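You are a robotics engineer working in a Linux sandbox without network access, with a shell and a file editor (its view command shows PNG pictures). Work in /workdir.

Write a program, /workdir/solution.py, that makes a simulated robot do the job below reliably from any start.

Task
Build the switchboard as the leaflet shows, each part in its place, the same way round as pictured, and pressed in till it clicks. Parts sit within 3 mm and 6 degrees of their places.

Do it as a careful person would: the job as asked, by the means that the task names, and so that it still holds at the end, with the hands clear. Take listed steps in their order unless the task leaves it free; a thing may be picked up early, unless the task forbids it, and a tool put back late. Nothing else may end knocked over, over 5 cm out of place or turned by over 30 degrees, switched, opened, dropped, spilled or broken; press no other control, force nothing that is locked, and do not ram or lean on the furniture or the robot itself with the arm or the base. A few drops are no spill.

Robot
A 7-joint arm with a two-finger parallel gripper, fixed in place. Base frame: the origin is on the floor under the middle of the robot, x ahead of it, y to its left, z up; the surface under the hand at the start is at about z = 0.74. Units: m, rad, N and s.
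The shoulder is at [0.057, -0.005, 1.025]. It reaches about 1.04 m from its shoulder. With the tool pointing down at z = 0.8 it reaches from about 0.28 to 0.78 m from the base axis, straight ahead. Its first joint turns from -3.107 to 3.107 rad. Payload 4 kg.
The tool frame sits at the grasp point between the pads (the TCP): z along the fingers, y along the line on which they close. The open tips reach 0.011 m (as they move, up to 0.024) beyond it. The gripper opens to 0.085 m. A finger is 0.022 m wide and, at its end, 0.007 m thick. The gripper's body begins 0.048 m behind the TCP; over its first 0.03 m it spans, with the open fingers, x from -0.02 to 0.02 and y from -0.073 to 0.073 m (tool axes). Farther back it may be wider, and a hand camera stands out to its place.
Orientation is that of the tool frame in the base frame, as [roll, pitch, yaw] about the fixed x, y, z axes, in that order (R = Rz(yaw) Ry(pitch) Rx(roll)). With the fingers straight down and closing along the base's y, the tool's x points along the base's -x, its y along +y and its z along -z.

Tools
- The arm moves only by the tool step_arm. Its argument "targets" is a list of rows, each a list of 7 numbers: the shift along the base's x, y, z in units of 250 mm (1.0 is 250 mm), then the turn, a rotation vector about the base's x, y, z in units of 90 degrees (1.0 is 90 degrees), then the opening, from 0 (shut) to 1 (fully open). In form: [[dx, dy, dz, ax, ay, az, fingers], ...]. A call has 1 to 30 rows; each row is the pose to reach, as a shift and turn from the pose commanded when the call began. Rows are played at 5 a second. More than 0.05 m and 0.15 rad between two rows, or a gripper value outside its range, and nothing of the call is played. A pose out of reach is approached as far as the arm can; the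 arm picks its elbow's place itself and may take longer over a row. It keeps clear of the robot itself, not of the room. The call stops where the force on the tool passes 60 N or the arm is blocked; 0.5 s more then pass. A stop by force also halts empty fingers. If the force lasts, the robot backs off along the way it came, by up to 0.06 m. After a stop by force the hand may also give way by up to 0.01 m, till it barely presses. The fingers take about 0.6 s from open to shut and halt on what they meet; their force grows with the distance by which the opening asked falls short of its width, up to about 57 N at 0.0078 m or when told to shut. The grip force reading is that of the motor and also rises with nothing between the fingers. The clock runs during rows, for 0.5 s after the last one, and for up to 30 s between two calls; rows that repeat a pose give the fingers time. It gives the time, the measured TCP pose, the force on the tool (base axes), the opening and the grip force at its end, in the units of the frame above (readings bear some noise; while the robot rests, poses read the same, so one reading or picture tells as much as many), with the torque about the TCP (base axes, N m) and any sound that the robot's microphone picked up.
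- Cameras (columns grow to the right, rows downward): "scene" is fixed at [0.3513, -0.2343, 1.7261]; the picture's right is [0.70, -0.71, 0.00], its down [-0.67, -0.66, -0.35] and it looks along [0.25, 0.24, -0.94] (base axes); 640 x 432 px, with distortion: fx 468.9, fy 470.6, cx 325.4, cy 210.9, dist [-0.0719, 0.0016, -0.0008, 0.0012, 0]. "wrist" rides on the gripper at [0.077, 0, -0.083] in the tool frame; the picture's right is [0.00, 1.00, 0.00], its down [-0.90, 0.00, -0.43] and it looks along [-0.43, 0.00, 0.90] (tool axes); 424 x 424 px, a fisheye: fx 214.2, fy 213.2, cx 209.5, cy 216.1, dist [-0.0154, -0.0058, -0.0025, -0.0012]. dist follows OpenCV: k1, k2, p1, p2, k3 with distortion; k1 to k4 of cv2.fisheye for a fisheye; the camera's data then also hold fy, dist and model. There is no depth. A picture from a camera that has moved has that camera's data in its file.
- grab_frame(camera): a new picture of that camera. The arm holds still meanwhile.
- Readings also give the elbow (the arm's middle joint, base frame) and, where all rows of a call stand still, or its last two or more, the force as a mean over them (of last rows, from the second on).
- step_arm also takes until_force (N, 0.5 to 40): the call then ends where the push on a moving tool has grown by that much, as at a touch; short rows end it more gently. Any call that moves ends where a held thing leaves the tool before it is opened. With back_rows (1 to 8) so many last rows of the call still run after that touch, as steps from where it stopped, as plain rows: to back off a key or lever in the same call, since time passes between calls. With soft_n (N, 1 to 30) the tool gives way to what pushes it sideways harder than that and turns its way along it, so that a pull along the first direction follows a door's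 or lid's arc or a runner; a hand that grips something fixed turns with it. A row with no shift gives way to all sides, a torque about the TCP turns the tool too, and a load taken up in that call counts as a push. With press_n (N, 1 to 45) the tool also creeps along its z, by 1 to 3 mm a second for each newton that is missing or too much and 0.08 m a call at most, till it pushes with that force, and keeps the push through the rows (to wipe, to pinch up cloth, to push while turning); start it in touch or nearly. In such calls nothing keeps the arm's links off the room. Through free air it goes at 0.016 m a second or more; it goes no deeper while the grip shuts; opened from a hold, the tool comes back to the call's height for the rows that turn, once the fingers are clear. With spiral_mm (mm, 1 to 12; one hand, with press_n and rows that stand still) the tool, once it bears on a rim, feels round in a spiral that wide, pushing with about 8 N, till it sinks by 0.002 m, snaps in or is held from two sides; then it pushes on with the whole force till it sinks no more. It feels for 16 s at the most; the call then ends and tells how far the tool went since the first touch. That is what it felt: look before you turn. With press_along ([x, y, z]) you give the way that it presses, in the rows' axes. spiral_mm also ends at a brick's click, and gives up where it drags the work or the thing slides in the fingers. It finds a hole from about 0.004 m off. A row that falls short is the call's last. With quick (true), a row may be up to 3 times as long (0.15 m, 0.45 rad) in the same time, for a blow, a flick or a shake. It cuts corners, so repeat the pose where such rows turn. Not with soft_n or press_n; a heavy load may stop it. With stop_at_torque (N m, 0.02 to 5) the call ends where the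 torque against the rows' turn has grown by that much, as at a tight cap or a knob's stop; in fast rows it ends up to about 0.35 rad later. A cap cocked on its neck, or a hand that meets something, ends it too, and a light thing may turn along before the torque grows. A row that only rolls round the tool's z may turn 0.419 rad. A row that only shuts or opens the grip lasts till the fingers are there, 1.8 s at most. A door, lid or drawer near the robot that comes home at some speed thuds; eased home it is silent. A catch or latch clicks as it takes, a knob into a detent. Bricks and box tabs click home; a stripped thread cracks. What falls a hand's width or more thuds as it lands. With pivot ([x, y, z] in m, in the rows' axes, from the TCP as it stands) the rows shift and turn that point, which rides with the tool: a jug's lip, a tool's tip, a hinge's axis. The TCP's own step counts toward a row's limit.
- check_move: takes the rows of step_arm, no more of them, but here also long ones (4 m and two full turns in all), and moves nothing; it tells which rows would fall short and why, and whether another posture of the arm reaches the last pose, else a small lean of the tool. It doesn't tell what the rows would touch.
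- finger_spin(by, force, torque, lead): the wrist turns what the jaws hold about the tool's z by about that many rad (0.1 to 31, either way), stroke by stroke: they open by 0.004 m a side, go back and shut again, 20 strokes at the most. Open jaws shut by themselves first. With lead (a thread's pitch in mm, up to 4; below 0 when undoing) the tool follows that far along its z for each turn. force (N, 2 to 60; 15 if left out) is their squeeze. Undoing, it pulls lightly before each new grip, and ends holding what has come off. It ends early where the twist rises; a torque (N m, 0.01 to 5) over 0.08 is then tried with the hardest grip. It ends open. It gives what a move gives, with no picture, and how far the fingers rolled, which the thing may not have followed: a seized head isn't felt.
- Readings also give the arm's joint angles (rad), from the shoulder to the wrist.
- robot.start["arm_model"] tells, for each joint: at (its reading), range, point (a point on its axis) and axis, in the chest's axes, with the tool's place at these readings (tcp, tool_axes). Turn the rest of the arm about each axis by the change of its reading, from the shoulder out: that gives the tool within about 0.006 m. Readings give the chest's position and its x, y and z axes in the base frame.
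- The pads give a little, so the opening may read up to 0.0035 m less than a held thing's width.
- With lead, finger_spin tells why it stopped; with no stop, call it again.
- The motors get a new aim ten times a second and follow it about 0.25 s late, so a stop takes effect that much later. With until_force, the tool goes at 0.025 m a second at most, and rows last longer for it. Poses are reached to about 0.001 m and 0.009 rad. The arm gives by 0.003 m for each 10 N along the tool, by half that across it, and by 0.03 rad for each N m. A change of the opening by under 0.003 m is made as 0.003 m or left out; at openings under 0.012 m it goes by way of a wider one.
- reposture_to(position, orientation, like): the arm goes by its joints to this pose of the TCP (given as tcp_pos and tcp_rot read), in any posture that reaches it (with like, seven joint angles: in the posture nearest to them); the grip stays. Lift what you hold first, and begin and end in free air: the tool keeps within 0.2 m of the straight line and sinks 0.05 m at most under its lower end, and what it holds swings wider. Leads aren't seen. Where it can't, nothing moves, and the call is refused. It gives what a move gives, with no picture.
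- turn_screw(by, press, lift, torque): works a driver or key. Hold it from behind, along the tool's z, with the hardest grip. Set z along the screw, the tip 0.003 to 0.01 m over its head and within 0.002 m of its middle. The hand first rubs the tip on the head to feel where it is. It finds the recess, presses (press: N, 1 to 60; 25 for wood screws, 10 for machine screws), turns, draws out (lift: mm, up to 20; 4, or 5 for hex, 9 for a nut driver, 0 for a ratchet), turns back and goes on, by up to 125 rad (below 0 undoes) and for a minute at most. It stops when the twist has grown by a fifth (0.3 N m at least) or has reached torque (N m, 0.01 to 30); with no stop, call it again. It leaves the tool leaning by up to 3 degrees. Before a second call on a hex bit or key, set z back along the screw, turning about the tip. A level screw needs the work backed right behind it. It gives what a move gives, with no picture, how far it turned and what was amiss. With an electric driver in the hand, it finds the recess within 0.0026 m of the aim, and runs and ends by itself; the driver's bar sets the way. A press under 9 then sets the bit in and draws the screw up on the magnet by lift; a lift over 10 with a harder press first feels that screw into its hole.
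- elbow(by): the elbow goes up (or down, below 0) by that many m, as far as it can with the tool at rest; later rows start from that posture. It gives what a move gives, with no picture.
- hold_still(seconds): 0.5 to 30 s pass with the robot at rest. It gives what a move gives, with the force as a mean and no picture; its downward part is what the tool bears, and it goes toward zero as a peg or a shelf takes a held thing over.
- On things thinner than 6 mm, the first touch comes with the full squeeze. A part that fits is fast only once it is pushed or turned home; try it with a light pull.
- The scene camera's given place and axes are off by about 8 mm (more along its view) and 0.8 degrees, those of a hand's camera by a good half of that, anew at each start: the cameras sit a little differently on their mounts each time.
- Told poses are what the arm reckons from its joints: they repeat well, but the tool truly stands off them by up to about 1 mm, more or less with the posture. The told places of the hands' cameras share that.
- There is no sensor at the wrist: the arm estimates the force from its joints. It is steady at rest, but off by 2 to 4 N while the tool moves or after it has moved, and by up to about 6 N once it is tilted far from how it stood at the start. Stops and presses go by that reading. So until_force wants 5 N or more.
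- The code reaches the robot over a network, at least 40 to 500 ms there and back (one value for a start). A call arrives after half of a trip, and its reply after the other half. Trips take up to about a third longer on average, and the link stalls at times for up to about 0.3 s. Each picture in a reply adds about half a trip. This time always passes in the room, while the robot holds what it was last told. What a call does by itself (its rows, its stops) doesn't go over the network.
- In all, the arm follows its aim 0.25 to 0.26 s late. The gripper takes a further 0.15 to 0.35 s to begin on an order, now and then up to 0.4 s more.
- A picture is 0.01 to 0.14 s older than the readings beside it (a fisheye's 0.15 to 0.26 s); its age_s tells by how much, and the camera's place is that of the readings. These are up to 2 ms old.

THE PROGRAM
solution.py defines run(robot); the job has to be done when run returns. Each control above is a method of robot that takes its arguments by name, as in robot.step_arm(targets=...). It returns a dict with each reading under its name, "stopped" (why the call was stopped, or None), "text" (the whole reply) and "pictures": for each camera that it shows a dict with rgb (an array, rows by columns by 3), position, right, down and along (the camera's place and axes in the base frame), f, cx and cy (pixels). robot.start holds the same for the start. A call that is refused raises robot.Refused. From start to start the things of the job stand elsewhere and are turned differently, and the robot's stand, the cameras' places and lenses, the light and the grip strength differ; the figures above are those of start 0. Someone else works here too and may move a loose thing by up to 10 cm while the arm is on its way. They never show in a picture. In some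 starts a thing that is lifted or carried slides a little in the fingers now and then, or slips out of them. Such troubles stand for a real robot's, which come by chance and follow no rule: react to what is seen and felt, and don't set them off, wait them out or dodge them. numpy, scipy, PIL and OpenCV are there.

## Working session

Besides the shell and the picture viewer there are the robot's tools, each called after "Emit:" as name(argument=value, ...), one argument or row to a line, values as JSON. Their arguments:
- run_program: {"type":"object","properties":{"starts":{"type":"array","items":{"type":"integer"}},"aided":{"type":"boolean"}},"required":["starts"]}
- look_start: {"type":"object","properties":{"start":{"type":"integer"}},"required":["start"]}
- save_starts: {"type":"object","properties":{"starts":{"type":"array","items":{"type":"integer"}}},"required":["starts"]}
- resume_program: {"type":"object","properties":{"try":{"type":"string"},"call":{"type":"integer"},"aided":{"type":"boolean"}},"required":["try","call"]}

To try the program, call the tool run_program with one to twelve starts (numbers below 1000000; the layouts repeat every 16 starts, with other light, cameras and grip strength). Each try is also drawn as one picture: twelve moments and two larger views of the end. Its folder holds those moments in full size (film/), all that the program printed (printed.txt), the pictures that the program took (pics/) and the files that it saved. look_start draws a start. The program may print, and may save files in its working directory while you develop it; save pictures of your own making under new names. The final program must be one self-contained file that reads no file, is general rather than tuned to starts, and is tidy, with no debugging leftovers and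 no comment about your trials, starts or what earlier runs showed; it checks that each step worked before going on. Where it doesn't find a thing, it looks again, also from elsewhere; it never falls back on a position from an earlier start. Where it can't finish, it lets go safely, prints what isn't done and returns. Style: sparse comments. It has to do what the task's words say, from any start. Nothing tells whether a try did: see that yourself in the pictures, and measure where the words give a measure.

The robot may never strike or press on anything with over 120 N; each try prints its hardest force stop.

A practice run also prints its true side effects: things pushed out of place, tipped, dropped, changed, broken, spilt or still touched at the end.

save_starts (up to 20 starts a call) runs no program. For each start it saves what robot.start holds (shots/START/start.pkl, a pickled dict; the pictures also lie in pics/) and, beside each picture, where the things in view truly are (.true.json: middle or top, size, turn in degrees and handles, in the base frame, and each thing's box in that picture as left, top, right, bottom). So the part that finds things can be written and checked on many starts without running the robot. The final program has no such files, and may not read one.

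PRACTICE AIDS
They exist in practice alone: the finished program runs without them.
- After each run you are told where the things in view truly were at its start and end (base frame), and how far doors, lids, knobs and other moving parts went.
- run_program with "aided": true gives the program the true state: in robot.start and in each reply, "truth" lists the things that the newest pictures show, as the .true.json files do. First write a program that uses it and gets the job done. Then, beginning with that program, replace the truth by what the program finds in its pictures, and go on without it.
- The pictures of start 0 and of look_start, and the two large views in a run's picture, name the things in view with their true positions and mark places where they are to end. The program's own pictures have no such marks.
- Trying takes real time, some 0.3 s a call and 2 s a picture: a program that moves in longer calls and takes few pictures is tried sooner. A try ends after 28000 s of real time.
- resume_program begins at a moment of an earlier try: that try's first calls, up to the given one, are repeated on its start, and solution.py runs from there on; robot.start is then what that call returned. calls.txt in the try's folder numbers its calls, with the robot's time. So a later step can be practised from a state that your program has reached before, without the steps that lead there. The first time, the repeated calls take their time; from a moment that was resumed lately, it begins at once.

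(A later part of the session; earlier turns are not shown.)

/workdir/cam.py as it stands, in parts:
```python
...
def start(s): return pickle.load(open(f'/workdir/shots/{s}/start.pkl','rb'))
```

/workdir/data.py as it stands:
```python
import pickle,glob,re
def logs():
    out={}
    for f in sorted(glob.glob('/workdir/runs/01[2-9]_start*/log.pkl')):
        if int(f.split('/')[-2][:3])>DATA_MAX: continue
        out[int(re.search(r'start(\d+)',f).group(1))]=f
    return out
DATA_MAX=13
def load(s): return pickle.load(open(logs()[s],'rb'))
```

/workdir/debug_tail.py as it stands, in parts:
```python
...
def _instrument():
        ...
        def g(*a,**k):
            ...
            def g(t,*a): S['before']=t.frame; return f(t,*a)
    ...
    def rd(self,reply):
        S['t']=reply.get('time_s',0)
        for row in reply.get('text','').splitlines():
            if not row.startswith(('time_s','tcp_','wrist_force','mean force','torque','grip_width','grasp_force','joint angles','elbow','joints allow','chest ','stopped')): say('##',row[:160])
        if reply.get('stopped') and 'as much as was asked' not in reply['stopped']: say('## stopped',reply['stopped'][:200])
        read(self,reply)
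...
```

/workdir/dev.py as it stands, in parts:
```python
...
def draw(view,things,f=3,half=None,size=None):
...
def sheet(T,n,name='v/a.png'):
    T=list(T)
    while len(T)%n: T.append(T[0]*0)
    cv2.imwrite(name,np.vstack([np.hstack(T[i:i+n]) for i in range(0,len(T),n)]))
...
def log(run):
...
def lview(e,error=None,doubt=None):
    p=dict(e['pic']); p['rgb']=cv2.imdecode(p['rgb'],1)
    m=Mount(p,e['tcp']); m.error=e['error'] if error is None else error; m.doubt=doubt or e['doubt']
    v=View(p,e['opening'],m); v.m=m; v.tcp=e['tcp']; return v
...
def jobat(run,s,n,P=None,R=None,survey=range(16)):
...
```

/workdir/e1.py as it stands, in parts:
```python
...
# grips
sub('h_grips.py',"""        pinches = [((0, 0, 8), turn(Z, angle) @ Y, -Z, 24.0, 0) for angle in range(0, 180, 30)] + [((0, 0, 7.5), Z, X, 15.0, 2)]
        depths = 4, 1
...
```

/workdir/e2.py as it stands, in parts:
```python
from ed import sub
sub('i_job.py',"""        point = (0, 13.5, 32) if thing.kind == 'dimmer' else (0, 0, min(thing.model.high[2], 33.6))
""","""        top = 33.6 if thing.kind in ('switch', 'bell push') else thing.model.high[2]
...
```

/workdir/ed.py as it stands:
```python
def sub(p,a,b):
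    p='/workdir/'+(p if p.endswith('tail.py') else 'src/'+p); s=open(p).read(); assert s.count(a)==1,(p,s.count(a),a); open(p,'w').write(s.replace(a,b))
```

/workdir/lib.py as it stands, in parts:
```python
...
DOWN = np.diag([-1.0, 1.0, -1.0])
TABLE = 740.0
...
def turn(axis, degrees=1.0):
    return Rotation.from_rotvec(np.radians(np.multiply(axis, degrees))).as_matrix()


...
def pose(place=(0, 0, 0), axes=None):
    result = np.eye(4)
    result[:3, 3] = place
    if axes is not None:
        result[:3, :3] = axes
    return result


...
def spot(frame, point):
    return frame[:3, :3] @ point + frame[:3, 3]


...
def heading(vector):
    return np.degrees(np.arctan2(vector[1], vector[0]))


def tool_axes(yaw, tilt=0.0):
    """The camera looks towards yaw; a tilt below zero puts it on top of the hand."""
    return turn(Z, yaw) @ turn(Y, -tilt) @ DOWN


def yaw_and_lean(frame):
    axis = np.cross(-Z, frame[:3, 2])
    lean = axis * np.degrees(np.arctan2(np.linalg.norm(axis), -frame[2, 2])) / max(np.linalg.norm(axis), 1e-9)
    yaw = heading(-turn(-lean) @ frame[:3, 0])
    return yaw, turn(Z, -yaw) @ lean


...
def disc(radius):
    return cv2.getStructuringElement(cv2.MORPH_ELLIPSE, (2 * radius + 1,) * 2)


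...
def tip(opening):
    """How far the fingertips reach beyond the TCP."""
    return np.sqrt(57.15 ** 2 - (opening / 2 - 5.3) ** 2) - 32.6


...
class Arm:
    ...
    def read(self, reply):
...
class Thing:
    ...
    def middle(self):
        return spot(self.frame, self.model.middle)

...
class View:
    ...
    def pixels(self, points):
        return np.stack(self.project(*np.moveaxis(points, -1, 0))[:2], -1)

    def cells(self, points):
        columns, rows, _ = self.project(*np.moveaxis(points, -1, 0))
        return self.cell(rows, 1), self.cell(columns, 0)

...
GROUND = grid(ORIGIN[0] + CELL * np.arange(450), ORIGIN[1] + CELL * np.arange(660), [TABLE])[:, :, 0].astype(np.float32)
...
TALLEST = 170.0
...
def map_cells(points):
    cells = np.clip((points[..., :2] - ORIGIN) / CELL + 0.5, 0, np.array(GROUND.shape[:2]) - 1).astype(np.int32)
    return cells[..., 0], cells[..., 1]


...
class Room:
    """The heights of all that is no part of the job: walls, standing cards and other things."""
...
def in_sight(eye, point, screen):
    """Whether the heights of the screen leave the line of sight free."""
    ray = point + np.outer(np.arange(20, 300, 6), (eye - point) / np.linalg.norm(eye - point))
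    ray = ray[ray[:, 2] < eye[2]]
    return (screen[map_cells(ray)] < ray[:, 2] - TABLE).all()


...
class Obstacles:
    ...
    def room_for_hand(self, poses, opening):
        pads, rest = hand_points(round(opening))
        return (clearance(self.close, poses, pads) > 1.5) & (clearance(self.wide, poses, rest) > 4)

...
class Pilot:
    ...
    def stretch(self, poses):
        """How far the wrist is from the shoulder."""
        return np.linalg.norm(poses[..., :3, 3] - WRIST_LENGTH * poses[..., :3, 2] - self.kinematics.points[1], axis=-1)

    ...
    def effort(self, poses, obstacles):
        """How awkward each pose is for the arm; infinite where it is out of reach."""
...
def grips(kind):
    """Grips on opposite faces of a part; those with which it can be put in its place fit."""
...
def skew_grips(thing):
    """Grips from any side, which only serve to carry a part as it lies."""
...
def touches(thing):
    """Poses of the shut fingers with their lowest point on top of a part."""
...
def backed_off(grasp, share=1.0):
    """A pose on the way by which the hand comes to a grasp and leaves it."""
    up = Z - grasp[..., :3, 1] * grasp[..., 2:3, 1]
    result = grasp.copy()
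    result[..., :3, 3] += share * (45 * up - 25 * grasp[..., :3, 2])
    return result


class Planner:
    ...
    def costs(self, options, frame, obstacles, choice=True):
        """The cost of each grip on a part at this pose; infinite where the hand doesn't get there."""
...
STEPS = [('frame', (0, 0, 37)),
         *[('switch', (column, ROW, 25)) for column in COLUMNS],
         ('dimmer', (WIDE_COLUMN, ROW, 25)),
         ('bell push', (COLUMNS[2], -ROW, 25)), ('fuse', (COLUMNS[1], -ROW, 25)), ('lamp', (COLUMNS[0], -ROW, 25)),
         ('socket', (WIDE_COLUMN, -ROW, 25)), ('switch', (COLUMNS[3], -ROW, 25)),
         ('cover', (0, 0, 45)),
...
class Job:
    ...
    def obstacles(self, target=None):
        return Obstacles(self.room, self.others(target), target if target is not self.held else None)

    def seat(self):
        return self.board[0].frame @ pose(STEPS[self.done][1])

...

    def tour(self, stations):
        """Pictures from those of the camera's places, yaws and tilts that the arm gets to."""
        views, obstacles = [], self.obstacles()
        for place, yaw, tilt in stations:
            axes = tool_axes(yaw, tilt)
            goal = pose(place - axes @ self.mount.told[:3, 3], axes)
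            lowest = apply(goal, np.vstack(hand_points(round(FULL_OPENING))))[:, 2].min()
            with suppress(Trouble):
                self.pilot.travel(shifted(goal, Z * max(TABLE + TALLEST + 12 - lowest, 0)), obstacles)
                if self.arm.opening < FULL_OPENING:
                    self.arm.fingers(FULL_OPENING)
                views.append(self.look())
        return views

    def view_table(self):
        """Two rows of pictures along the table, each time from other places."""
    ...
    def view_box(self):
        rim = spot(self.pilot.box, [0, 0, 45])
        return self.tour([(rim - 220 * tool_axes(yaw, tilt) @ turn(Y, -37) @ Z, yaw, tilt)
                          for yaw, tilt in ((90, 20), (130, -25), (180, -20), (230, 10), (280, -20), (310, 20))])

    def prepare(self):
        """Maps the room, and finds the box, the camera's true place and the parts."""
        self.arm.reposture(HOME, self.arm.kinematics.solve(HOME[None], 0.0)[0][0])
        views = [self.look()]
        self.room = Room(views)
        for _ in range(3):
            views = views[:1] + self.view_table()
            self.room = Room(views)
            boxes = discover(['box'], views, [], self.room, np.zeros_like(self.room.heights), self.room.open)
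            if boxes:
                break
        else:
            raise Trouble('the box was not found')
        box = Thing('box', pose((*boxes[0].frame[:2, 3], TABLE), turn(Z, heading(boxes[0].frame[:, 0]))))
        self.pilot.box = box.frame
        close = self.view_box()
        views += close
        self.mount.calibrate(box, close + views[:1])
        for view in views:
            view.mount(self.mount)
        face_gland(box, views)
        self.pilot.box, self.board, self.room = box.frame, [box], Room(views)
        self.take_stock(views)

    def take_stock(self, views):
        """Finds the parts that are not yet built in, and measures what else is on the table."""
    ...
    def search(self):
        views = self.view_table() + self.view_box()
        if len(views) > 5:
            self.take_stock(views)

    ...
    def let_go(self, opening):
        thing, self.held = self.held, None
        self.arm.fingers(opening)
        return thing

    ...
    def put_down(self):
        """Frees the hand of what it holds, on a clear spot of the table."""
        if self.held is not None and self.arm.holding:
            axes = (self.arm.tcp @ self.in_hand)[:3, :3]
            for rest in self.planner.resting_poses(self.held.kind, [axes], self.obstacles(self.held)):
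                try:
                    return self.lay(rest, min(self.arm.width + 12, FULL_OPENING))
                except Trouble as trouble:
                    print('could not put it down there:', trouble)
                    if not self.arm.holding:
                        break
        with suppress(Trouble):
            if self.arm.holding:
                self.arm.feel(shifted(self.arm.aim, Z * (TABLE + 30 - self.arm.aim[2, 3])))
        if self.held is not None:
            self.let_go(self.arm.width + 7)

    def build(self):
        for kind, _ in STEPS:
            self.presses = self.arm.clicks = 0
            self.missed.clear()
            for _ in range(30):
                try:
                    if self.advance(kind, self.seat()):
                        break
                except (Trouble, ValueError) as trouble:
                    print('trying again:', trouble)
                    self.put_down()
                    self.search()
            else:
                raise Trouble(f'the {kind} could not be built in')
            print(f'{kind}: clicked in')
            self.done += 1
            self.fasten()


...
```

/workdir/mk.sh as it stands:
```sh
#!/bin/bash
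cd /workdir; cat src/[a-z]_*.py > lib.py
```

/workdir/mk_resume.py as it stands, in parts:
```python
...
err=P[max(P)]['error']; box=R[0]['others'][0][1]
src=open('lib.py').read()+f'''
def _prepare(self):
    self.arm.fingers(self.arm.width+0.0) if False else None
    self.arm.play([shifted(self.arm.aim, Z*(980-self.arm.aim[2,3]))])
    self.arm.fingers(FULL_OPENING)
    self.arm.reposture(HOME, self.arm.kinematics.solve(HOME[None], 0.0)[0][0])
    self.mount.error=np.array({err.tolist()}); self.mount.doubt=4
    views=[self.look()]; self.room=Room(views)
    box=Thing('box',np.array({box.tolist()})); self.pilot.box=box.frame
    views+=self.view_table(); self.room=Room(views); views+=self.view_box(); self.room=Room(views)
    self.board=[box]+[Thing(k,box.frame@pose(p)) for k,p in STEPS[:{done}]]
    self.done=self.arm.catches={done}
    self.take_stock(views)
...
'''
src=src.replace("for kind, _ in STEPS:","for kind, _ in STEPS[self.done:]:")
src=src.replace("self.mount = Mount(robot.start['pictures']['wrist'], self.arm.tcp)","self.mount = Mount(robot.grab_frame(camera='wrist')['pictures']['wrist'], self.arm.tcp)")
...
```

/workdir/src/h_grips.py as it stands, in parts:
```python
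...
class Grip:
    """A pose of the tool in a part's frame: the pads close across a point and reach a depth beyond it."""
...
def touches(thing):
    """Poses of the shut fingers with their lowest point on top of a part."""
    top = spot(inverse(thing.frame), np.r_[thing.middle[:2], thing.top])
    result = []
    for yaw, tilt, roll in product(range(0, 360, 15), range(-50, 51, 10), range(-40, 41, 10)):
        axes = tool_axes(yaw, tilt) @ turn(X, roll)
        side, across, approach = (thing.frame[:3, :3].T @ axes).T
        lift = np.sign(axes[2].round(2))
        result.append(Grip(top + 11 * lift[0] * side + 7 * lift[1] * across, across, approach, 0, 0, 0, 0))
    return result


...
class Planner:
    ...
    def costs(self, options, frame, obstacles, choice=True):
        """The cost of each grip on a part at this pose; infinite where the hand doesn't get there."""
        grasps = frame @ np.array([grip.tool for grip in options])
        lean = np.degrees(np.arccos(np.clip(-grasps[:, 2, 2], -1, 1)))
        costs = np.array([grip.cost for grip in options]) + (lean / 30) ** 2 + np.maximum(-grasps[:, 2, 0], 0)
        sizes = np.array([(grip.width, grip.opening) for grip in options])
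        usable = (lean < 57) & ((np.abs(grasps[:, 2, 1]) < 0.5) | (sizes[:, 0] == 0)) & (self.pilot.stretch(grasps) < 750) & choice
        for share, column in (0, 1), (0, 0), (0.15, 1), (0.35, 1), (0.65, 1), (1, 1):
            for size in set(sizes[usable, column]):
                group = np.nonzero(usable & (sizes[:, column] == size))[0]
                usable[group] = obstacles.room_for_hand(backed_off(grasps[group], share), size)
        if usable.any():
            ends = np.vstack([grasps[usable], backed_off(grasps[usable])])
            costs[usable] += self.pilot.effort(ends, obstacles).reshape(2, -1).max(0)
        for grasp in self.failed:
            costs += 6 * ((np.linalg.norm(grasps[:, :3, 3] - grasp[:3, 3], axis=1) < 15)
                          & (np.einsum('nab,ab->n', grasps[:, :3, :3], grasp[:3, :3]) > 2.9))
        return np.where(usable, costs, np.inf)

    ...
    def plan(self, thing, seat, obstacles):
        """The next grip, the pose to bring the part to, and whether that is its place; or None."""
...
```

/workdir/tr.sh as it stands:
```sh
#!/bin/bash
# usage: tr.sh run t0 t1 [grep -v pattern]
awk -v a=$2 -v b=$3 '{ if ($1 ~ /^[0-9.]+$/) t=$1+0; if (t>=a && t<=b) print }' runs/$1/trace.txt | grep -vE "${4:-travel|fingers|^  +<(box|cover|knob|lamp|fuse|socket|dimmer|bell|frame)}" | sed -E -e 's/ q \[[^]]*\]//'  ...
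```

```bash
cd /workdir; ./tr.sh 028_start36 900 1250 "fingers|m 0.00" | cut -c1-200 | head -80; grep -n "!!\|##" runs/028_start36/trace.txt | cut -c1-200
```

```text
 900.5 ## taken
 902.1 ## stops so far: 2, the hardest at 60 N
 903.1 ## stops so far: 2, the hardest at 60 N
 906 ## stops so far: 2, the hardest at 60 N
 906 reposture [450,30,1020 y180] tcp [449.7,30,1019.6 y-180] F [2, 1, 1] w 84.5 clicks 0 
 909.8 ## stops so far: 2, the hardest at 60 N
 909.8 travel [674.1,-285.2,954 y156 l0,10] tcp [673.6,-284.6,953.8 y156 l0,10] F [2, 0, -1] w 84.5 clicks 0 
 912.3 ## stops so far: 2, the hardest at 60 N
 912.3 travel [670,-121.1,954 y169 l-0,10] tcp [670.1,-121.2,953.7 y169 l-0,10] F [1, 0, 0] w 84.5 clicks 0 
 914.8 ## stops so far: 2, the hardest at 60 N
 914.8 travel [669,41.1,954 y-176 l-0,10] tcp [669.2,40.8,954.3 y-176 l0,10] F [2, 0, -1] w 84.5 clicks 0 
 917.3 ## stops so far: 2, the hardest at 60 N
 917.3 travel [671.7,204,954 y-162 l0,10] tcp [671.6,204,953.4 y-162 l-0,10] F [2, 0, -1] w 84.5 clicks 0 
 919.8 ## stops so far: 2, the hardest at 60 N
 919.8 travel [639.7,369.7,954 y-150 l0,10] tcp [639.5,369.7,953.7 y-150 l-0,10] F [1, 0, -1] w 84.5 clicks 0 
 922.5 ## stops so far: 2, the hardest at 60 N
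 922.5 travel [426.9,369.7,954 y-150 l0,10] tcp [427.3,369.2,953.8 y-150 l-0,10] F [1, 1, -1] w 84.5 clicks 0 
 925.2 ## stops so far: 2, the hardest at 60 N
 925.2 travel [420.5,149.5,954 y-167 l-0,10] tcp [419.8,149.7,953.8 y-167 l0,10] F [1, 1, -1] w 84.5 clicks 0 
 928 ## stops so far: 2, the hardest at 60 N
 928 travel [419.2,-66.9,954 y174 l-0,10] tcp [418.9,-67.1,954.1 y174 l0,10] F [1, 1, -1] w 84.5 clicks 0 
 930.7 ## stops so far: 2, the hardest at 60 N
 930.7 travel [424.1,-285.2,954 y156 l0,10] tcp [423.9,-284.8,954.4 y156 l0,10] F [1, 1, 0] w 84.5 clicks 0 
 935.3 ## stops so far: 2, the hardest at 60 N
 935.3 travel [574.8,16.7,935.9 y90 l0,-20] tcp [574.9,16.6,935.7 y90 l0,-20] F [2, 1, -1] w 84.5 clicks 0 
 938.6 ## stops so far: 2, the hardest at 60 N
 938.6 travel [582.2,91.4,936.4 y130 l-0,25] tcp [582.3,91.8,936.8 y130 l0,25] F [1, 1, 0] w 84.5 clicks 0 
 941.7 ## stops so far: 2, the hardest at 60 N
 941.7 travel [595.5,100.3,935.9 y180 l-0,20] tcp [595.8,100.1,936.5 y180 l0,20] F [2, 0, -2] w 84.5 clicks 0 
 945.1 ## stops so far: 2, the hardest at 60 N
 945.1 travel [620.1,154.4,934.5 y-130 l-0,-10] tcp [620.3,154.3,934.5 y-130 l-0,-10] F [-1, -1, 1] w 84.5 clicks 0 
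 948.4 ## stops so far: 2, the hardest at 60 N
 948.4 travel [571.1,120.7,935.9 y-80 l-0,20] tcp [571.5,120.8,936.1 y-80 l0,20] F [1, 0, 0] w 84.5 clicks 0 
 951.6 ## stops so far: 2, the hardest at 60 N
 951.6 travel [521,164.2,935.9 y-50 l0,-20] tcp [520.6,164.5,935.9 y-50 l0,-20] F [1, 0, 0] w 84.5 clicks 0 
 951.6 take_stock 
 <cover [548.4, -340.5, 755.2] yaw 82 m 0.90> TRUE d [-0.4, -0.5, -1.2] yaw 82 tilt 0
 <knob [857.7, -371.3, 747.5] yaw -113 m 0.62> TRUE d [-0.7, 0.3, -0.5] yaw -179 tilt 0
 <switch [594.6, 444.6, 757.5] yaw -0 m 0.40> TRUE d [16.4, -288.6, 25.5] yaw -90 tilt 0 
 951.6 choose !! Lost the switch is out of reach
 951.6 put_down 
 951.6 search 
 967.4 ## stops so far: 2, the hardest at 60 N
 967.4 travel [639.2,-314.6,934.5 y-174 l-0,10] tcp [639.7,-314.7,934.1 y-174 l0,10] F [1, 1, 0] w 84.5 clicks 0 
 969.9 ## stops so far: 2, the hardest at 60 N
 969.9 travel [642.5,-144.3,934.5 y-160 l-0,10] tcp [642.7,-144.3,935 y-160 l-0,10] F [1, 0, 1] w 84.5 clicks 0 
 972.4 ## stops so far: 2, the hardest at 60 N
 972.4 travel [649.9,26,934.5 y-145 l-0,10] tcp [649.4,26,934.3 y-145 l-0,10] F [1, 0, 0] w 84.5 clicks 0 
 975.1 ## stops so far: 2, the hardest at 60 N
 975.1 travel [660.1,199.2,934.5 y-131 l0,10] tcp [660.3,199.2,934.3 y-131 l-0,10] F [1, 1, 0] w 84.5 clicks 0 
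 977.8 ## stops so far: 2, the hardest at 60 N
 977.8 travel [615.4,376.3,934.5 y-118 l0,10] tcp [615.1,376.4,933.8 y-118 l-0,10] F [2, 1, 0] w 84.5 clicks 0 
 980.1 ## stops so far: 2, the hardest at 60 N
 980.1 travel [490.8,376.3,934.5 y-118 l0,10] tcp [491.3,376,934.9 y-118 l-0,10] F [3, 1, -1] w 84.5 clicks 0 
 982.8 ## stops so far: 2, the hardest at 60 N
 982.8 travel [476.5,141,934.5 y-135 l0,10] tcp [476.6,140.8,934.7 y-135 l-0,10] F [1, 1, -1] w 84.5 clicks 0 
 985.6 ## stops so far: 2, the hardest at 60 N
 985.6 travel [464.6,-87.7,934.5 y-155 l-0,10] tcp [464.9,-87.8,935 y-155 l-0,10] F [0, 1, -1] w 84.5 clicks 0 
 988.3 ## stops so far: 2, the hardest at 60 N
 988.3 travel [459.2,-314.6,934.5 y-174 l-0,10] tcp [458.9,-314.9,934.2 y-174 l-0,10] F [1, 0, 0] w 84.5 clicks 0 
 992.8 ## stops so far: 2, the hardest at 60 N
 992.8 travel [574.8,16.7,935.9 y90 l0,-20] tcp [575.1,17.1,935.7 y90 l0,-20] F [1, 0, -1] w 84.5 clicks 0 
 996.1 ## stops so far: 2, the hardest at 60 N
 996.1 travel [582.2,91.4,936.4 y130 l-0,25] tcp [582.7,91.5,936.8 y130 l0,25] F [1, -1, 0] w 84.5 clicks 0 
 999.2 ## stops so far: 2, the hardest at 60 N
 999.2 travel [595.5,100.3,935.9 y180 l-0,20] tcp [595.9,100,935.9 y-180 l-0,20] F [2, 1, -1] w 84.5 clicks 0 
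1002.5 ## stops so far: 2, the hardest at 60 N
1002.5 travel [620.1,154.4,934.5 y-130 l-0,-10] tcp [619.4,154.5,934.5 y-130 l0,-10] F [0, 0, 1] w 84.5 clicks 0 
1005.9 ## stops so far: 2, the hardest at 60 N
1005.9 travel [571.1,120.7,935.9 y-80 l-0,20] tcp [571,120.9,936.1 y-80 l0,20] F [2, 0, 0] w 84.5 clicks 0 
1009 ## stops so far: 2, the hardest at 60 N
1009 travel [521,164.2,935.9 y-50 l0,-20] tcp [520.7,164.3,936 y-50 l0,-20] F [2, -1, 1] w 84.5 clicks 0 
1009 take_stock 
 <cover [548, -340.9, 754.8] yaw 82 m 0.80> TRUE d [0, -0.1, -0.8] yaw 82 tilt 0
 <knob [858.1, -371.1, 747.5] yaw -112 m 0.61> TRUE d [-1.1, 0.1, -0.5] yaw -179 tilt 0
 <switch [595.4, 476.7, 757.5] yaw -177 m 0.39> TRUE d [15.6, -320.7, 25.5] yaw -90 tilt 0 
1009 choose !! Lost the switch is out of reach
1009 put_down 
1009 search 
1023.6 ## stops so far: 2, the hardest at 60 N
1: 900.5 ## taken
2: 902.1 ## stops so far: 2, the hardest at 60 N
3: 903.1  ## stops so far: 2, the hardest at 60 N
5: 906.0  ## stops so far: 2, the hardest at 60 N
7: 909.8  ## stops so far: 2, the hardest at 60 N
9: 912.3  ## stops so far: 2, the hardest at 60 N
11: 914.8  ## stops so far: 2, the hardest at 60 N
13: 917.3  ## stops so far: 2, the hardest at 60 N
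15: 919.8  ## stops so far: 2, the hardest at 60 N
17: 922.5  ## stops so far: 2, the hardest at 60 N
19: 925.2  ## stops so far: 2, the hardest at 60 N
21: 928.0  ## stops so far: 2, the hardest at 60 N
23: 930.7  ## stops so far: 2, the hardest at 60 N
25: 935.3  ## stops so far: 2, the hardest at 60 N
27: 938.6  ## stops so far: 2, the hardest at 60 N
29: 941.7  ## stops so far: 2, the hardest at 60 N
31: 945.1  ## stops so far: 2, the hardest at 60 N
33: 948.4  ## stops so far: 2, the hardest at 60 N
35: 951.6  ## stops so far: 2, the hardest at 60 N
52: 951.6 choose !! Lost the switch is out of reach
55: 967.4   ## stops so far: 2, the hardest at 60 N
57: 969.9   ## stops so far: 2, the hardest at 60 N
59: 972.4   ## stops so far: 2, the hardest at 60 N
61: 975.1   ## stops so far: 2, the hardest at 60 N
63: 977.8   ## stops so far: 2, the hardest at 60 N
65: 980.1   ## stops so far: 2, the hardest at 60 N
67: 982.8   ## stops so far: 2, the hardest at 60 N
69: 985.6   ## stops so far: 2, the hardest at 60 N
71: 988.3   ## stops so far: 2, the hardest at 60 N
73: 992.8   ## stops so far: 2, the hardest at 60 N
75: 996.1   ## stops so far: 2, the hardest at 60 N
77: 999.2   ## stops so far: 2, the hardest at 60 N
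79:1002.5   ## stops so far: 2, the hardest at 60 N
81:1005.9   ## stops so far: 2, the hardest at 60 N
83:1009.0   ## stops so far: 2, the hardest at 60 N
100:1009.0 choose !! Lost the switch is out of reach
103:1023.6   ## stops so far: 2, the hardest at 60 N
104:1027.2   ## stops so far: 2, the hardest at 60 N
106:1029.7   ## stops so far: 2, the hardest at 60 N
108:1032.0   ## stops so far: 2, the hardest at 60 N
110:1034.3   ## stops so far: 2, the hardest at 60 N
112:1036.6   ## stops so far: 2, the hardest at 60 N
114:1039.3   ## stops so far: 2, the hardest at 60 N
116:1042.0   ## stops so far: 2, the hardest at 60 N
118:1044.8   ## stops so far: 2, the hardest at 60 N
120:1047.5   ## stops so far: 2, the hardest at 60 N
122:1050.8   ## stops so far: 2, the hardest at 60 N
124:1054.1   ## stops so far: 2, the hardest at 60 N
126:1057.3   ## stops so far: 2, the hardest at 60 N
128:1060.6   ## stops so far: 2, the hardest at 60 N
130:1063.9   ## stops so far: 2, the hardest at 60 N
132:1067.0   ## stops so far: 2, the hardest at 60 N
149:1067.0 choose !! Lost the switch is out of reach
152:1079.4   ## stops so far: 2, the hardest at 60 N
153:1082.6   ## stops so far: 2, the hardest at 60 N
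155:1085.1   ## stops so far: 2, the hardest at 60 N
157:1087.6   ## stops so far: 2, the hardest at 60 N
159:1090.1   ## stops so far: 2, the hardest at 60 N
161:1092.7   ## stops so far: 2, the hardest at 60 N
163:1095.4   ## stops so far: 2, the hardest at 60 N
165:1098.1   ## stops so far: 2, the hardest at 60 N
167:1100.8   ## stops so far: 2, the hardest at 60 N
169:1103.6   ## stops so far: 2, the hardest at 60 N
171:1107.3   ## stops so far: 2, the hardest at 60 N
173:1110.6   ## stops so far: 2, the hardest at 60 N
175:1113.7   ## stops so far: 2, the hardest at 60 N
177:1117.0   ## stops so far: 2, the hardest at 60 N
179:1120.3   ## stops so far: 2, the hardest at 60 N
181:1123.5   ## stops so far: 2, the hardest at 60 N
198:1123.5 choose !! Lost the switch is out of reach
201:1138.8   ## stops so far: 2, the hardest at 60 N
203:1141.2   ## stops so far: 2, the hardest at 60 N
205:1143.8   ## stops so far: 2, the hardest at 60 N
207:1146.3   ## stops so far: 2, the hardest at 60 N
209:1148.8   ## stops so far: 2, the hardest at 60 N
211:1151.2   ## stops so far: 2, the hardest at 60 N
213:1153.9   ## stops so far: 2, the hardest at 60 N
215:1156.6   ## stops so far: 2, the hardest at 60 N
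217:1159.3   ## stops so far: 2, the hardest at 60 N
219:1163.8   ## stops so far: 2, the hardest at 60 N
221:1167.1   ## stops so far: 2, the hardest at 60 N
223:1170.2   ## stops so far: 2, the hardest at 60 N
225:1173.5   ## stops so far: 2, the hardest at 60 N
227:1176.9   ## stops so far: 2, the hardest at 60 N
229:1179.6   ## stops so far: 2, the hardest at 60 N
248:1190.3   ## stops so far: 2, the hardest at 60 N
250:1195.1   ## stops so far: 2, the hardest at 60 N
253:1195.1 pick !! Lost the switch is no longer there
256:1198.8   ## stops so far: 2, the hardest at 60 N
257:1202.2   ## stops so far: 2, the hardest at 60 N
259:1203.5   ## stops so far: 2, the hardest at 60 N
261:1206.0   ## stops so far: 2, the hardest at 60 N
263:1208.3   ## stops so far: 2, the hardest at 60 N
265:1210.8   ## stops so far: 2, the hardest at 60 N
267:1213.1   ## stops so far: 2, the hardest at 60 N
269:1215.8   ## stops so far: 2, the hardest at 60 N
271:1218.6   ## stops so far: 2, the hardest at 60 N
273:1221.3   ## stops so far: 2, the hardest at 60 N
275:1224.3   ## stops so far: 2, the hardest at 60 N
276:1227.7    ## stops so far: 2, the hardest at 60 N
278:1230.0   ## stops so far: 2, the hardest at 60 N
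280:1233.3   ## stops so far: 2, the hardest at 60 N
282:1236.7   ## stops so far: 2, the hardest at 60 N
284:1239.8   ## stops so far: 2, the hardest at 60 N
286:1243.1   ## stops so far: 2, the hardest at 60 N
288:1246.4   ## stops so far: 2, the hardest at 60 N
290:1249.5   ## stops so far: 2, the hardest at 60 N
309:1260.5   ## stops so far: 2, the hardest at 60 N
311:1264.4   ## stops so far: 2, the hardest at 60 N
312:1268.3   ## stops so far: 2, the hardest at 60 N
315:1268.3 pick !! Lost the switch is no longer there
318:1272.0   ## stops so far: 2, the hardest at 60 N
319:1275.3   ## stops so far: 2, the hardest at 60 N
321:1276.7   ## stops so far: 2, the hardest at 60 N
323:1279.2   ## stops so far: 2, the hardest at 60 N
325:1281.7   ## stops so far: 2, the hardest at 60 N
327:1284.2   ## stops so far: 2, the hardest at 60 N
329:1286.8   ## stops so far: 2, the hardest at 60 N
331:1289.5   ## stops so far: 2, the hardest at 60 N
333:1292.2   ## stops so far: 2, the hardest at 60 N
335:1294.9   ## stops so far: 2, the hardest at 60 N
337:1297.6   ## stops so far: 2, the hardest at 60 N
339:1301.3   ## stops so far: 2, the hardest at 60 N
341:1304.7   ## stops so far: 2, the hardest at 60 N
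343:1308.0   ## stops so far: 2, the hardest at 60 N
345:1311.3   ## stops so far: 2, the hardest at 60 N
347:1314.6   ## stops so far: 2, the hardest at 60 N
349:1317.7   ## stops so far: 2, the hardest at 60 N
366:1317.7 choose !! Lost the switch is out of reach
369:1333.1   ## stops so far: 2, the hardest at 60 N
371:1335.6   ## stops so far: 2, the hardest at 60 N
373:1338.2   ## stops so far: 2, the hardest at 60 N
375:1340.7   ## stops so far: 2, the hardest at 60 N
377:1343.3   ## stops so far: 2, the hardest at 60 N
379:1345.6   ## stops so far: 2, the hardest at 60 N
381:1348.4   ## stops so far: 2, the hardest at 60 N
383:1351.2   ## stops so far: 2, the hardest at 60 N
385:1353.9   ## stops so far: 2, the hardest at 60 N
387:1358.5   ## stops so far: 2, the hardest at 60 N
389:1361.8   ## stops so far: 2, the hardest at 60 N
391:1364.9   ## stops so far: 2, the hardest at 60 N
393:1368.3   ## stops so far: 2, the hardest at 60 N
395:1371.6   ## stops so far: 2, the hardest at 60 N
397:1374.8   ## stops so far: 2, the hardest at 60 N
414:1374.8 choose !! Lost the switch is out of reach
417:1393.5   ## stops so far: 2, the hardest at 60 N
418:1397.1   ## stops so far: 2, the hardest at 60 N
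420:1399.6   ## stops so far: 2, the hardest at 60 N
422:1402.1   ## stops so far: 2, the hardest at 60 N
424:1404.7   ## stops so far: 2, the hardest at 60 N
426:1407.7   ## stops so far: 2, the hardest at 60 N
428:1410.5   ## stops so far: 2, the hardest at 60 N
430:1413.2   ## stops so far: 2, the hardest at 60 N
432:1416.1   ## stops so far: 2, the hardest at 60 N
434:1418.8   ## stops so far: 2, the hardest at 60 N
436:1422.2   ## stops so far: 2, the hardest at 60 N
438:1425.6   ## stops so far: 2, the hardest at 60 N
440:1428.7   ## stops so far: 2, the hardest at 60 N
442:1432.1   ## stops so far: 2, the hardest at 60 N
444:1435.4   ## stops so far: 2, the hardest at 60 N
446:1438.5   ## stops so far: 2, the hardest at 60 N
465:1453.9   ## stops so far: 2, the hardest at 60 N
467:1458.2   ## stops so far: 2, the hardest at 60 N
470:1458.2 pick !! Lost the switch is no longer there
473:1463.1   ## stops so far: 2, the hardest at 60 N
474:1467.2   ## stops so far: 2, the hardest at 60 N
476:1468.8   ## stops so far: 2, the hardest at 60 N
478:1471.3   ## stops so far: 2, the hardest at 60 N
480:1473.9   ## stops so far: 2, the hardest at 60 N
482:1476.4   ## stops so far: 2, the hardest at 60 N
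484:1478.9   ## stops so far: 2, the hardest at 60 N
486:1481.7   ## stops so far: 2, the hardest at 60 N
488:1484.4   ## stops so far: 2, the hardest at 60 N
490:1487.2   ## stops so far: 2, the hardest at 60 N
492:1490.0   ## stops so far: 2, the hardest at 60 N
494:1493.8   ## stops so far: 2, the hardest at 60 N
496:1497.1   ## stops so far: 2, the hardest at 60 N
498:1500.3   ## stops so far: 2, the hardest at 60 N
500:1503.7   ## stops so far: 2, the hardest at 60 N
502:1507.0   ## stops so far: 2, the hardest at 60 N
504:1510.1   ## stops so far: 2, the hardest at 60 N
521:1510.1 choose !! Lost the switch is out of reach
```

```bash
cd /workdir; export OMP_NUM_THREADS=1 OPENBLAS_NUM_THREADS=1; sed -i "s/'chest ','stopped'))/'chest ','stopped','stops so far','taken'))/" debug_tail.py; sed -i '/stops so far/d' runs/028_start36/trace.txt; grep -E "<switch \[9" runs/028_start36/trace.txt | cut -c1-200 | head; cat > t_c.py <<'EOF'
from dev import *
P,R=log('028_start36'); V=[lview(P[i]) for i in range(16)]; rm=Room(V); print(rm.front,rm.back,rm.right,rm.left)
c=np.array([968,-302,751.]); T=[]
print(rm.open[map_cells(c)],rm.low[map_cells(c)],rm.cards[map_cells(c)], rm.cards[map_cells(c+[0,20,0])],rm.cards[map_cells(c+[0,40,0])])
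screen=cv2.dilate(rm.cards,disc(5))
for i in range(46):
    v=lview(P[i])
    u=v.pixels(spot(v.back,c)).round().astype(int)
    if v.seen[v.cells(spot(v.back,c))] and v.frame[1,3]<0:
        print(i,v.frame[:3,3].round(),in_sight(v.frame[:3,3],c+[0,0,1],screen))
        im=cv2.copyMakeBorder(v.rgb[...,::-1].astype(np.uint8),40,40,40,40,0)[u[1]:u[1]+80,u[0]:u[0]+80]; T.append(cv2.resize(im,(200,200),interpolation=cv2.INTER_CUBIC))
sheet(T,5)
EOF
python t_c.py
```

```text
196.0 1000.0 -460.0 718.0
False False 35.2 76.8 280.0
1 [ 730. -309. 1049.] False
2 [ 730. -133. 1049.] False
17 [ 701. -123. 1031.] False
31 [ 701. -308. 1030.] False
```

View /workdir/v/a.png

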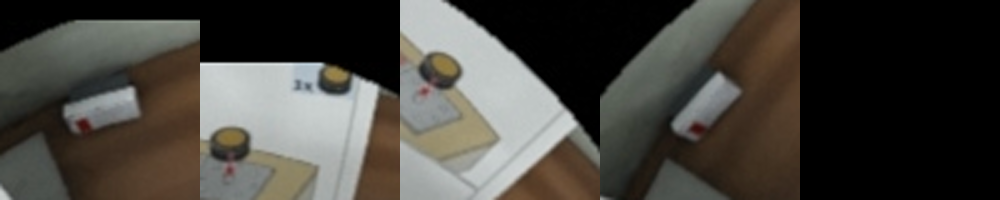

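```bash
cd /workdir; export OMP_NUM_THREADS=1 OPENBLAS_NUM_THREADS=1; cat > /tmp/e.py <<'EOF'
from ed import sub
sub('i_job.py', "    def tour(self, stations):", "    def tour(self, stations, height=TALLEST + 12):")
sub('i_job.py', "max(TABLE + TALLEST + 12 - lowest, 0)", "max(TABLE + height - lowest, 0)")
sub('i_job.py', """    def prepare(self):""", """    def view_spot(self, place):
        outwards, tilt = heading(place), -np.interp(np.hypot(*place[:2]), (500, 900), (10, 40))
        return self.tour([(np.r_[place[:2], TABLE] + turn(Z, outwards) @ [x, y, 240], 180 + outwards, tilt)
                          for x, y in ((-80, -80), (-20, 0), (-80, 80))], 100)

    def prepare(self):""")
sub('i_job.py', """        views = self.view_table() + self.view_box()
        if len(views) > 5:""", """        \"\"\"Looks everywhere anew, and closely where a part went missing.\"\"\"
        views = [view for place in self.missed[:1] + self.missed[1:][-1:] for view in self.view_spot(place)]
        views += self.view_table() + self.view_box()
        if len(views) > 5:""")
sub('i_job.py', """        if self.held is not None:
            self.let_go(self.arm.width + 7)""", """        if self.held is not None:
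            self.missed.append(self.arm.tcp[:3, 3])
            self.let_go(self.arm.width + 7)""")
EOF
python /tmp/e.py; ./mk.sh; python - <<'EOF'
s=open('/workdir/mk_resume.py').read()
s=s.replace("src=open('lib.py')","import zlib,base64\nrm=Room([lview(P[i],err,4) for i in range(16)]); blob=base64.b64encode(zlib.compress(pickle.dumps(rm.__dict__)))\nmissed=[[*map(float,sys.argv[3:5]),750]] if len(sys.argv)>3 else []\nsrc=open('lib.py')")
s=s.replace("views+=self.view_table(); self.room=Room(views); views+=self.view_box(); self.room=Room(views)","import zlib,base64,pickle; self.room.__dict__.update(pickle.loads(zlib.decompress(base64.b64decode({blob!r}))))\n    views+=self.view_table()+self.view_box(); self.missed0=[np.array(m) for m in {missed}]")
s=s.replace("""src=src.replace("for kind, _ in STEPS:\"""","""src=src.replace("self.missed.clear()","self.missed=self.missed0; self.missed0=[]")\nsrc=src.replace("for kind, _ in STEPS:\"""")
open('/workdir/mk_resume.py','w').write(s)
EOF
python mk_resume.py 026_start36 10 877 -303; python -m py_compile solution.py; ls -la solution.py
```

```text
-rw-r--r-- 1 agent agent 133393 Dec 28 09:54 solution.py
```

Emit:
resume_program(
  try="026_start36",
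  call=492,
  aided=true,
)

```text
start 36: the program ran to its end; ended at 1599 s after 371 calls; force stops 0; side effects: none; picture: runs/029_start36/film.png
truly, at the start (base frame, m): module frame middle [0.539, -0.11, 0.754], turned 66.0 degrees; light switch module middle [0.674, 0.207, 0.751], turned 24.0 degrees; light switch module middle [0.791, 0.255, 0.751], turned -131.0 degrees; light switch module middle [0.724, -0.079, 0.751], turned 51.0 degrees; light switch module middle [0.697, -0.204, 0.751], turned 82.0 degrees; fan dimmer module middle [0.7, -0.323, 0.761], turned -69.0 degrees; pilot lamp module middle [0.716, 0.137, 0.751], turned -15.0 degrees; fuse module middle [0.715, 0.068, 0.751], turned -78.0 degrees; bell push module middle [0.742, -0.143, 0.757], turned -96.0 degrees; light switch module middle [0.877, -0.303, 0.751], turned -13.0 degrees; socket module middle [0.693, -0.007, 0.756], turned -111.0 degrees; dimmer knob middle [0.857, -0.371, 0.747], turned -179.0 degrees; cover plate middle [0.548, -0.341, 0.754], turned 82.0 degrees; plate rest middle [0.563, -0.118, 0.745], turned -93.0 degrees; inlet elbow middle [0.517, 0.282, 0.77], turned -90.0 degrees; filter spout middle [0.623, 0.273, 0.828], turned -90.0 degrees
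truly, at the end (base frame, m): module frame middle [0.575, 0.1, 0.781], turned -90.0 degrees; light switch module middle [0.611, 0.089, 0.783], turned -90.0 degrees; light switch module middle [0.611, 0.111, 0.783], turned -90.0 degrees; light switch module middle [0.611, 0.134, 0.783], turned -90.0 degrees; light switch module middle [0.611, 0.156, 0.783], turned -90.0 degrees; fan dimmer module middle [0.611, 0.055, 0.786], turned -90.0 degrees; pilot lamp module middle [0.539, 0.156, 0.782], turned 90.0 degrees; fuse module middle [0.539, 0.134, 0.782], turned 90.0 degrees; bell push module middle [0.539, 0.111, 0.783], turned -90.0 degrees; light switch module middle [0.968, -0.302, 0.751], turned -15.0 degrees; socket module middle [0.539, 0.055, 0.781], turned -90.0 degrees; dimmer knob middle [0.372, 0.148, 0.747], turned 136.0 degrees; cover plate middle [0.548, -0.341, 0.754], turned 82.0 degrees; inlet elbow middle [0.517, 0.282, 0.77], turned -90.0 degrees; filter spout middle [0.623, 0.273, 0.828], turned -90.0 degrees; fitting stand middle [0.585, 0.273, 0.752], turned -90.0 degrees
trying again: the switch is out of reach
trying again: the switch is out of reach
trying again: the switch is out of reach
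trying again: the switch is out of reach
trying again: the switch is out of reach
trying again: the switch is out of reach
trying again: the switch is out of reach
trying again: the switch is out of reach
trying again: the switch is out of reach
trying again: the switch is out of reach
too many searches
robot 1599s real 599s cpu 161s pics 170 rss 278
```

```bash
cd /workdir; ./tr.sh 029_start36 940 1250 "travel|fingers|m 0.00" | cut -c1-200 | head -60
```

```text
 951.5 take_stock 
 <cover [548.2, -340.5, 755.1] yaw 82 m 0.90> TRUE d [-0.2, -0.5, -1.1] yaw 82 tilt 0
 <switch [967.3, -301.5, 750.6] up[1, 0, 0.07] yaw -13 m 0.77> TRUE d [0.7, -0.5, 0.4] yaw -15 tilt 85
 <knob [857.8, -371.5, 747.5] yaw 158 m 0.67> TRUE d [-0.8, 0.5, -0.5] yaw -179 tilt 0 
 951.5 choose switch [538.7,88.9,765.4 y-90] -> <knob [857.8, -371.5, 747.5] yaw 158 m 0.67> <grip y w24 o38 c1.2> [372,148,740 y113] False 
 951.5 pick <knob [857.8, -371.5, 747.5] yaw 158 m 0.67> <grip y w24 o38 c1.2>
 977.8 refit -> True <knob [857.7, -371.3, 747.5] yaw 158 m 0.89> pic 16 TRUE d [-0.7, 0.3, -0.5] yaw -179 tilt 0 lead 0.00 
 982.1 feel [848.4,-367.4,768.5 y158 l0,30] -> False tcp [848.2,-367.7,768 y157 l-0,30] F [2, 0, 0] w 37.5 clicks 0 
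 982.1 refit -> True <knob [856.6, -371, 747.5] yaw 158 m 0.74> pic 17 TRUE d [0.4, 0, -0.5] yaw -179 tilt 0 lead 0.00 
 986 lay [372,148,740 y113] 38.0
 997.2 feel [367.9,157.5,767.8 y113 l-0,30] -> False tcp [367.9,157.1,768.7 y113 l-0,30] F [2, -1, 2] w 24 clicks 0 
 999.9 choose !! Lost the switch is out of reach
 999.9 put_down 
 999.9 search 
1008.8 reposture [470,-130,1010 y170] tcp [470.2,-129.7,1010.1 y170] F [0, 0, 0] w 38 clicks 0 
1063.6 take_stock 
 <cover [548, -340.7, 754.8] yaw 82 m 0.79> TRUE d [0, -0.3, -0.8] yaw 82 tilt 0
 <switch [967.3, -301.2, 750.6] up[1, 0, 0.07] yaw -13 m 0.76> TRUE d [0.7, -0.8, 0.4] yaw -15 tilt 85
 <knob [370.8, 147.6, 747.5] yaw 157 m 0.51> TRUE d [1.2, 0.4, -0.5] yaw 136 tilt 0 
1063.6 choose !! Lost the switch is out of reach
1063.6 put_down 
1063.6 search 
1131.8 take_stock 
 <cover [548.1, -341.1, 754.5] yaw 82 m 0.79> TRUE d [-0.1, 0.1, -0.5] yaw 82 tilt 0
 <switch [967.3, -301.1, 750.6] up[1, 0, 0.07] yaw -13 m 0.76> TRUE d [0.7, -0.9, 0.4] yaw -15 tilt 85
 <knob [667.5, 525.8, 747.5] up[0, 0, -1] yaw 78 m 0.52> TRUE d [-295.5, -377.8, -0.5] yaw 136 tilt 0 
1131.8 choose !! Lost the switch is out of reach
1131.8 put_down 
1131.8 search 
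1200.3 take_stock 
 <cover [548.1, -340.3, 755.1] yaw 82 m 0.90> TRUE d [-0.1, -0.7, -1.1] yaw 82 tilt 0
 <switch [967.2, -301.3, 750.6] up[1, 0, 0.07] yaw -13 m 0.78> TRUE d [0.8, -0.7, 0.4] yaw -15 tilt 85
 <knob [667, 525.5, 747.5] up[0, 0, -1] yaw -40 m 0.46> TRUE d [-295, -377.5, -0.5] yaw 136 tilt 0 
1200.3 choose !! Lost the switch is out of reach
1200.3 put_down 
1200.3 search 
```

```bash
cd /workdir; export OMP_NUM_THREADS=1 OPENBLAS_NUM_THREADS=1; cat > t_c.py <<'EOF'
from dev import *
P,R=log('026_start36'); job=jobat('026_start36',36,77,P,R); T=job.loose; job.board+=T[:10]; job.loose=[]; job.done=10
P2,R2=log('029_start36'); job.take_stock([lview(P2[i]) for i in range(18,36)])
pickle.dump((job.room,job.board,job.loose),open('/tmp/j.pkl','wb'))
t=[t for t in job.loose if t.kind=='switch'][0]; print(t.middle,t.match); ob=job.obstacles(t); pl=job.planner
rm=job.room
print('card edge', GROUND[0,:,1][(rm.cards[map_cells(np.array([900,0.]))[0]]>0)].min())
for name,options in (('grips',grips(t.kind)+skew_grips(t)),('touch',touches(t))):
    grasps=t.frame@np.array([g.tool for g in options]); lean=np.degrees(np.arccos(np.clip(-grasps[:,2,2],-1,1)))
    ok=lean<57; print(name,len(ok),ok.sum()); ok&=pl.pilot.stretch(grasps)<750; print('stretch',ok.sum())
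    for share in 0,0.35,1:
        idx=np.nonzero(ok)[0]
        ok[idx]=[ob.room_for_hand(backed_off(grasps[i:i+1],share),options[i].opening)[0] for i in idx]; print('hand',share,ok.sum())
    if ok.any(): print('effort',np.isfinite(pl.pilot.effort(grasps[ok],ob)).sum(),np.isfinite(pl.pilot.effort(backed_off(grasps[ok]),ob)).sum())
    print(np.isfinite(pl.costs(options,t.frame,ob)).sum())
im=cv2.applyColorMap(np.uint8(np.clip(job.obstacles().heights,0,255)),cv2.COLORMAP_VIRIDIS)[280:,50:250]
A=cv2.resize(im[::-1,::-1],None,fx=2.5,fy=2.5,interpolation=0)
sheet([cv2.resize(A,(424,424))]+[draw(lview(P2[i]),[],1) for i in (18,19)],3)
EOF
python t_c.py
```

```text
[ 967.33 -301.18  750.63] 0.7525306
card edge -266.0
grips 13392 12032
stretch 660
hand 0 0
hand 0.35 0
hand 1 0
0
touch 2376 2280
stretch 134
hand 0 0
hand 0.35 0
hand 1 0
0
```

View /workdir/v/a.png

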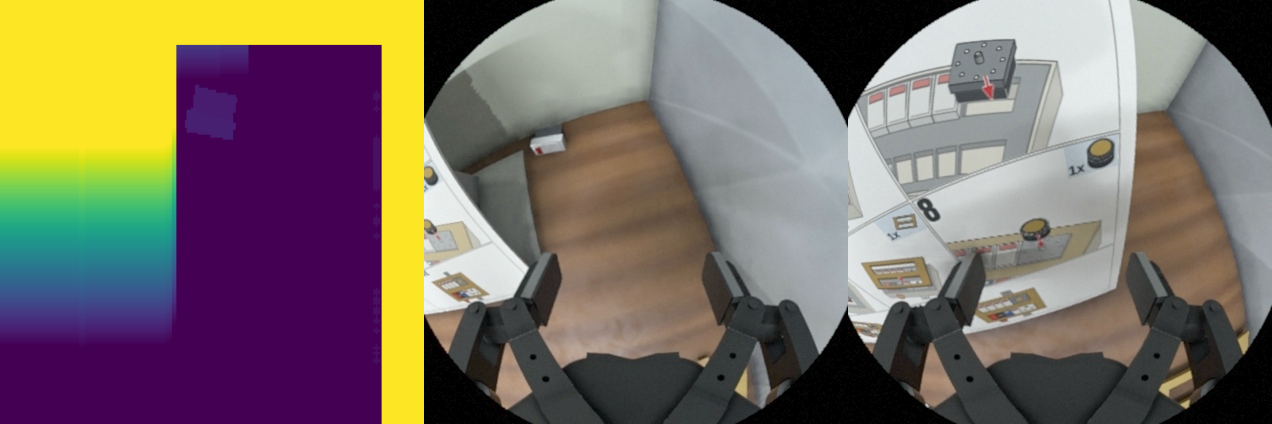

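```bash
cd /workdir; export OMP_NUM_THREADS=1 OPENBLAS_NUM_THREADS=1; cat > t_c.py <<'EOF'
from dev import *
import cam
class Rb: start=cam.start(36)
job=Job(Rb()); job.room,job.board,job.loose=pickle.load(open('/tmp/j.pkl','rb')); job.pilot.box=job.board[0].frame
t=[t for t in job.loose if t.kind=='switch'][0]; ob=job.obstacles(t); pl=job.planner
print(job.room.heights[map_cells(np.array([[x,-275.] for x in range(800,1000,10)]))])
for dy in 0,-8,-14:
  res=[]
  for head,lean,spin in product(range(-30,21,3),range(42,76,4),range(0,360,20)):
    axes=turn(Z,head)@turn(Y,-lean)@DOWN@turn(Z,spin)
    lift=np.sign(axes[2].round(2))
    res.append((head,lean,spin,pose(np.r_[t.middle[:2]+[0,dy],t.top]+axes@[11*lift[0],7*lift[1],-tip(0)],axes)))
  G=np.array([r[3] for r in res]); ok=pl.pilot.stretch(G)<735; n0=ok.sum()
  ok[ok]=ob.room_for_hand(G[ok],0); n1=ok.sum()
  if n1: ok[ok]=np.isfinite(pl.pilot.effort(G[ok],ob))
  print(dy,n0,n1,ok.sum(),[r[:3] for r,o in zip(res,ok) if o][:30])
EOF
python t_c.py
```

```text
[0. 0. 0. 0. 0. 0. 0. 0. 0. 0. 0. 0. 0. 0. 0. 0. 0. 0. 0. 0.]
0 2002 0 0 []
-8 1926 9 4 [(12, 70, 160), (12, 70, 220), (12, 74, 160), (12, 74, 220)]
-14 1860 45 32 [(6, 58, 220), (6, 62, 160), (6, 62, 220), (6, 66, 160), (6, 66, 220), (6, 70, 160), (6, 70, 180), (6, 70, 220), (6, 74, 160), (6, 74, 180), (6, 74, 220), (9, 62, 160), (9, 62, 180), (9, 62, 220), (9, 66, 160), (9, 66, 180), (9, 66, 220), (9, 66, 240), (9, 66, 260), (9, 70, 160), (9, 70, 180), (9, 70, 220), (9, 70, 240), (9, 74, 160), (9, 74, 180), (9, 74, 220), (12, 70, 180), (12, 70, 200), (12, 74, 160), (12, 74, 180)]
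```

```bash
cd /workdir; export OMP_NUM_THREADS=1 OPENBLAS_NUM_THREADS=1; cat > /tmp/e.py <<'EOF'
from ed import sub
sub('h_grips.py', """    result = []
    for yaw, tilt, roll in product(range(0, 360, 15), range(-50, 51, 10), range(-40, 41, 10)):
        axes = tool_axes(yaw, tilt) @ turn(X, roll)
        side, across, approach = (thing.frame[:3, :3].T @ axes).T
        lift = np.sign(axes[2].round(2))
        result.append(Grip(top + 11 * lift[0] * side + 7 * lift[1] * across, across, approach, 0, 0, 0, 0))
    return result""", """    shifts = (0, -14, 14) if thing.kind != 'knob' and abs(thing.frame[2, 1]) < 0.1 and thing.frame[2, 2] < 0.5 else (0,)
    result = []
    for yaw, tilt, roll in product(range(0, 360, 15), range(-70, 51, 10), range(-40, 41, 10)):
        axes = tool_axes(yaw, tilt) @ turn(X, roll)
        side, across, approach = (thing.frame[:3, :3].T @ axes).T
        lift = np.sign(axes[2].round(2))
        point = top + 11 * lift[0] * side + 7 * lift[1] * across
        result += [Grip(point + shift * Y, across, approach, 0, 0, 0, abs(shift) / 4) for shift in shifts]
    return result""")
sub('h_grips.py', """        usable = (lean < 57) & ((np.abs(grasps[:, 2, 1]) < 0.5) | (sizes[:, 0] == 0)) & (self.pilot.stretch(grasps) < 750) & choice""",
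"""        usable = np.where(sizes[:, 0], (lean < 57) & (np.abs(grasps[:, 2, 1]) < 0.5), lean < 75)
        usable &= (self.pilot.stretch(grasps) < 750) & choice""")
EOF
python /tmp/e.py; ./mk.sh; cat > t_c.py <<'EOF'
from dev import *
import cam
class Rb: start=cam.start(36)
job=Job(Rb()); job.room,job.board,job.loose=pickle.load(open('/tmp/j.pkl','rb')); job.pilot.box=job.board[0].frame
t=[t for t in job.loose if t.kind=='switch'][0]; ob=job.obstacles(t); pl=job.planner; job.done=10
t0=time.time(); p=pl.plan(t,job.seat(),ob); print(time.time()-t0)
if p:
    g=t.frame@p[0].tool; print(g[:3,3],yaw_and_lean(g),p[0].cost,p[1][:3,3]-t.frame[:3,3])
print(np.isfinite(pl.costs(touches(t),t.frame,ob)).sum())
EOF
python t_c.py
```

```text
1.255255937576294
[ 945.68 -322.55  781.48] (np.float64(-172.01114256532796), array([ 4.44, 70.18,  0.  ])) 3.5 [-96.59 -25.88   0.  ]
2
```

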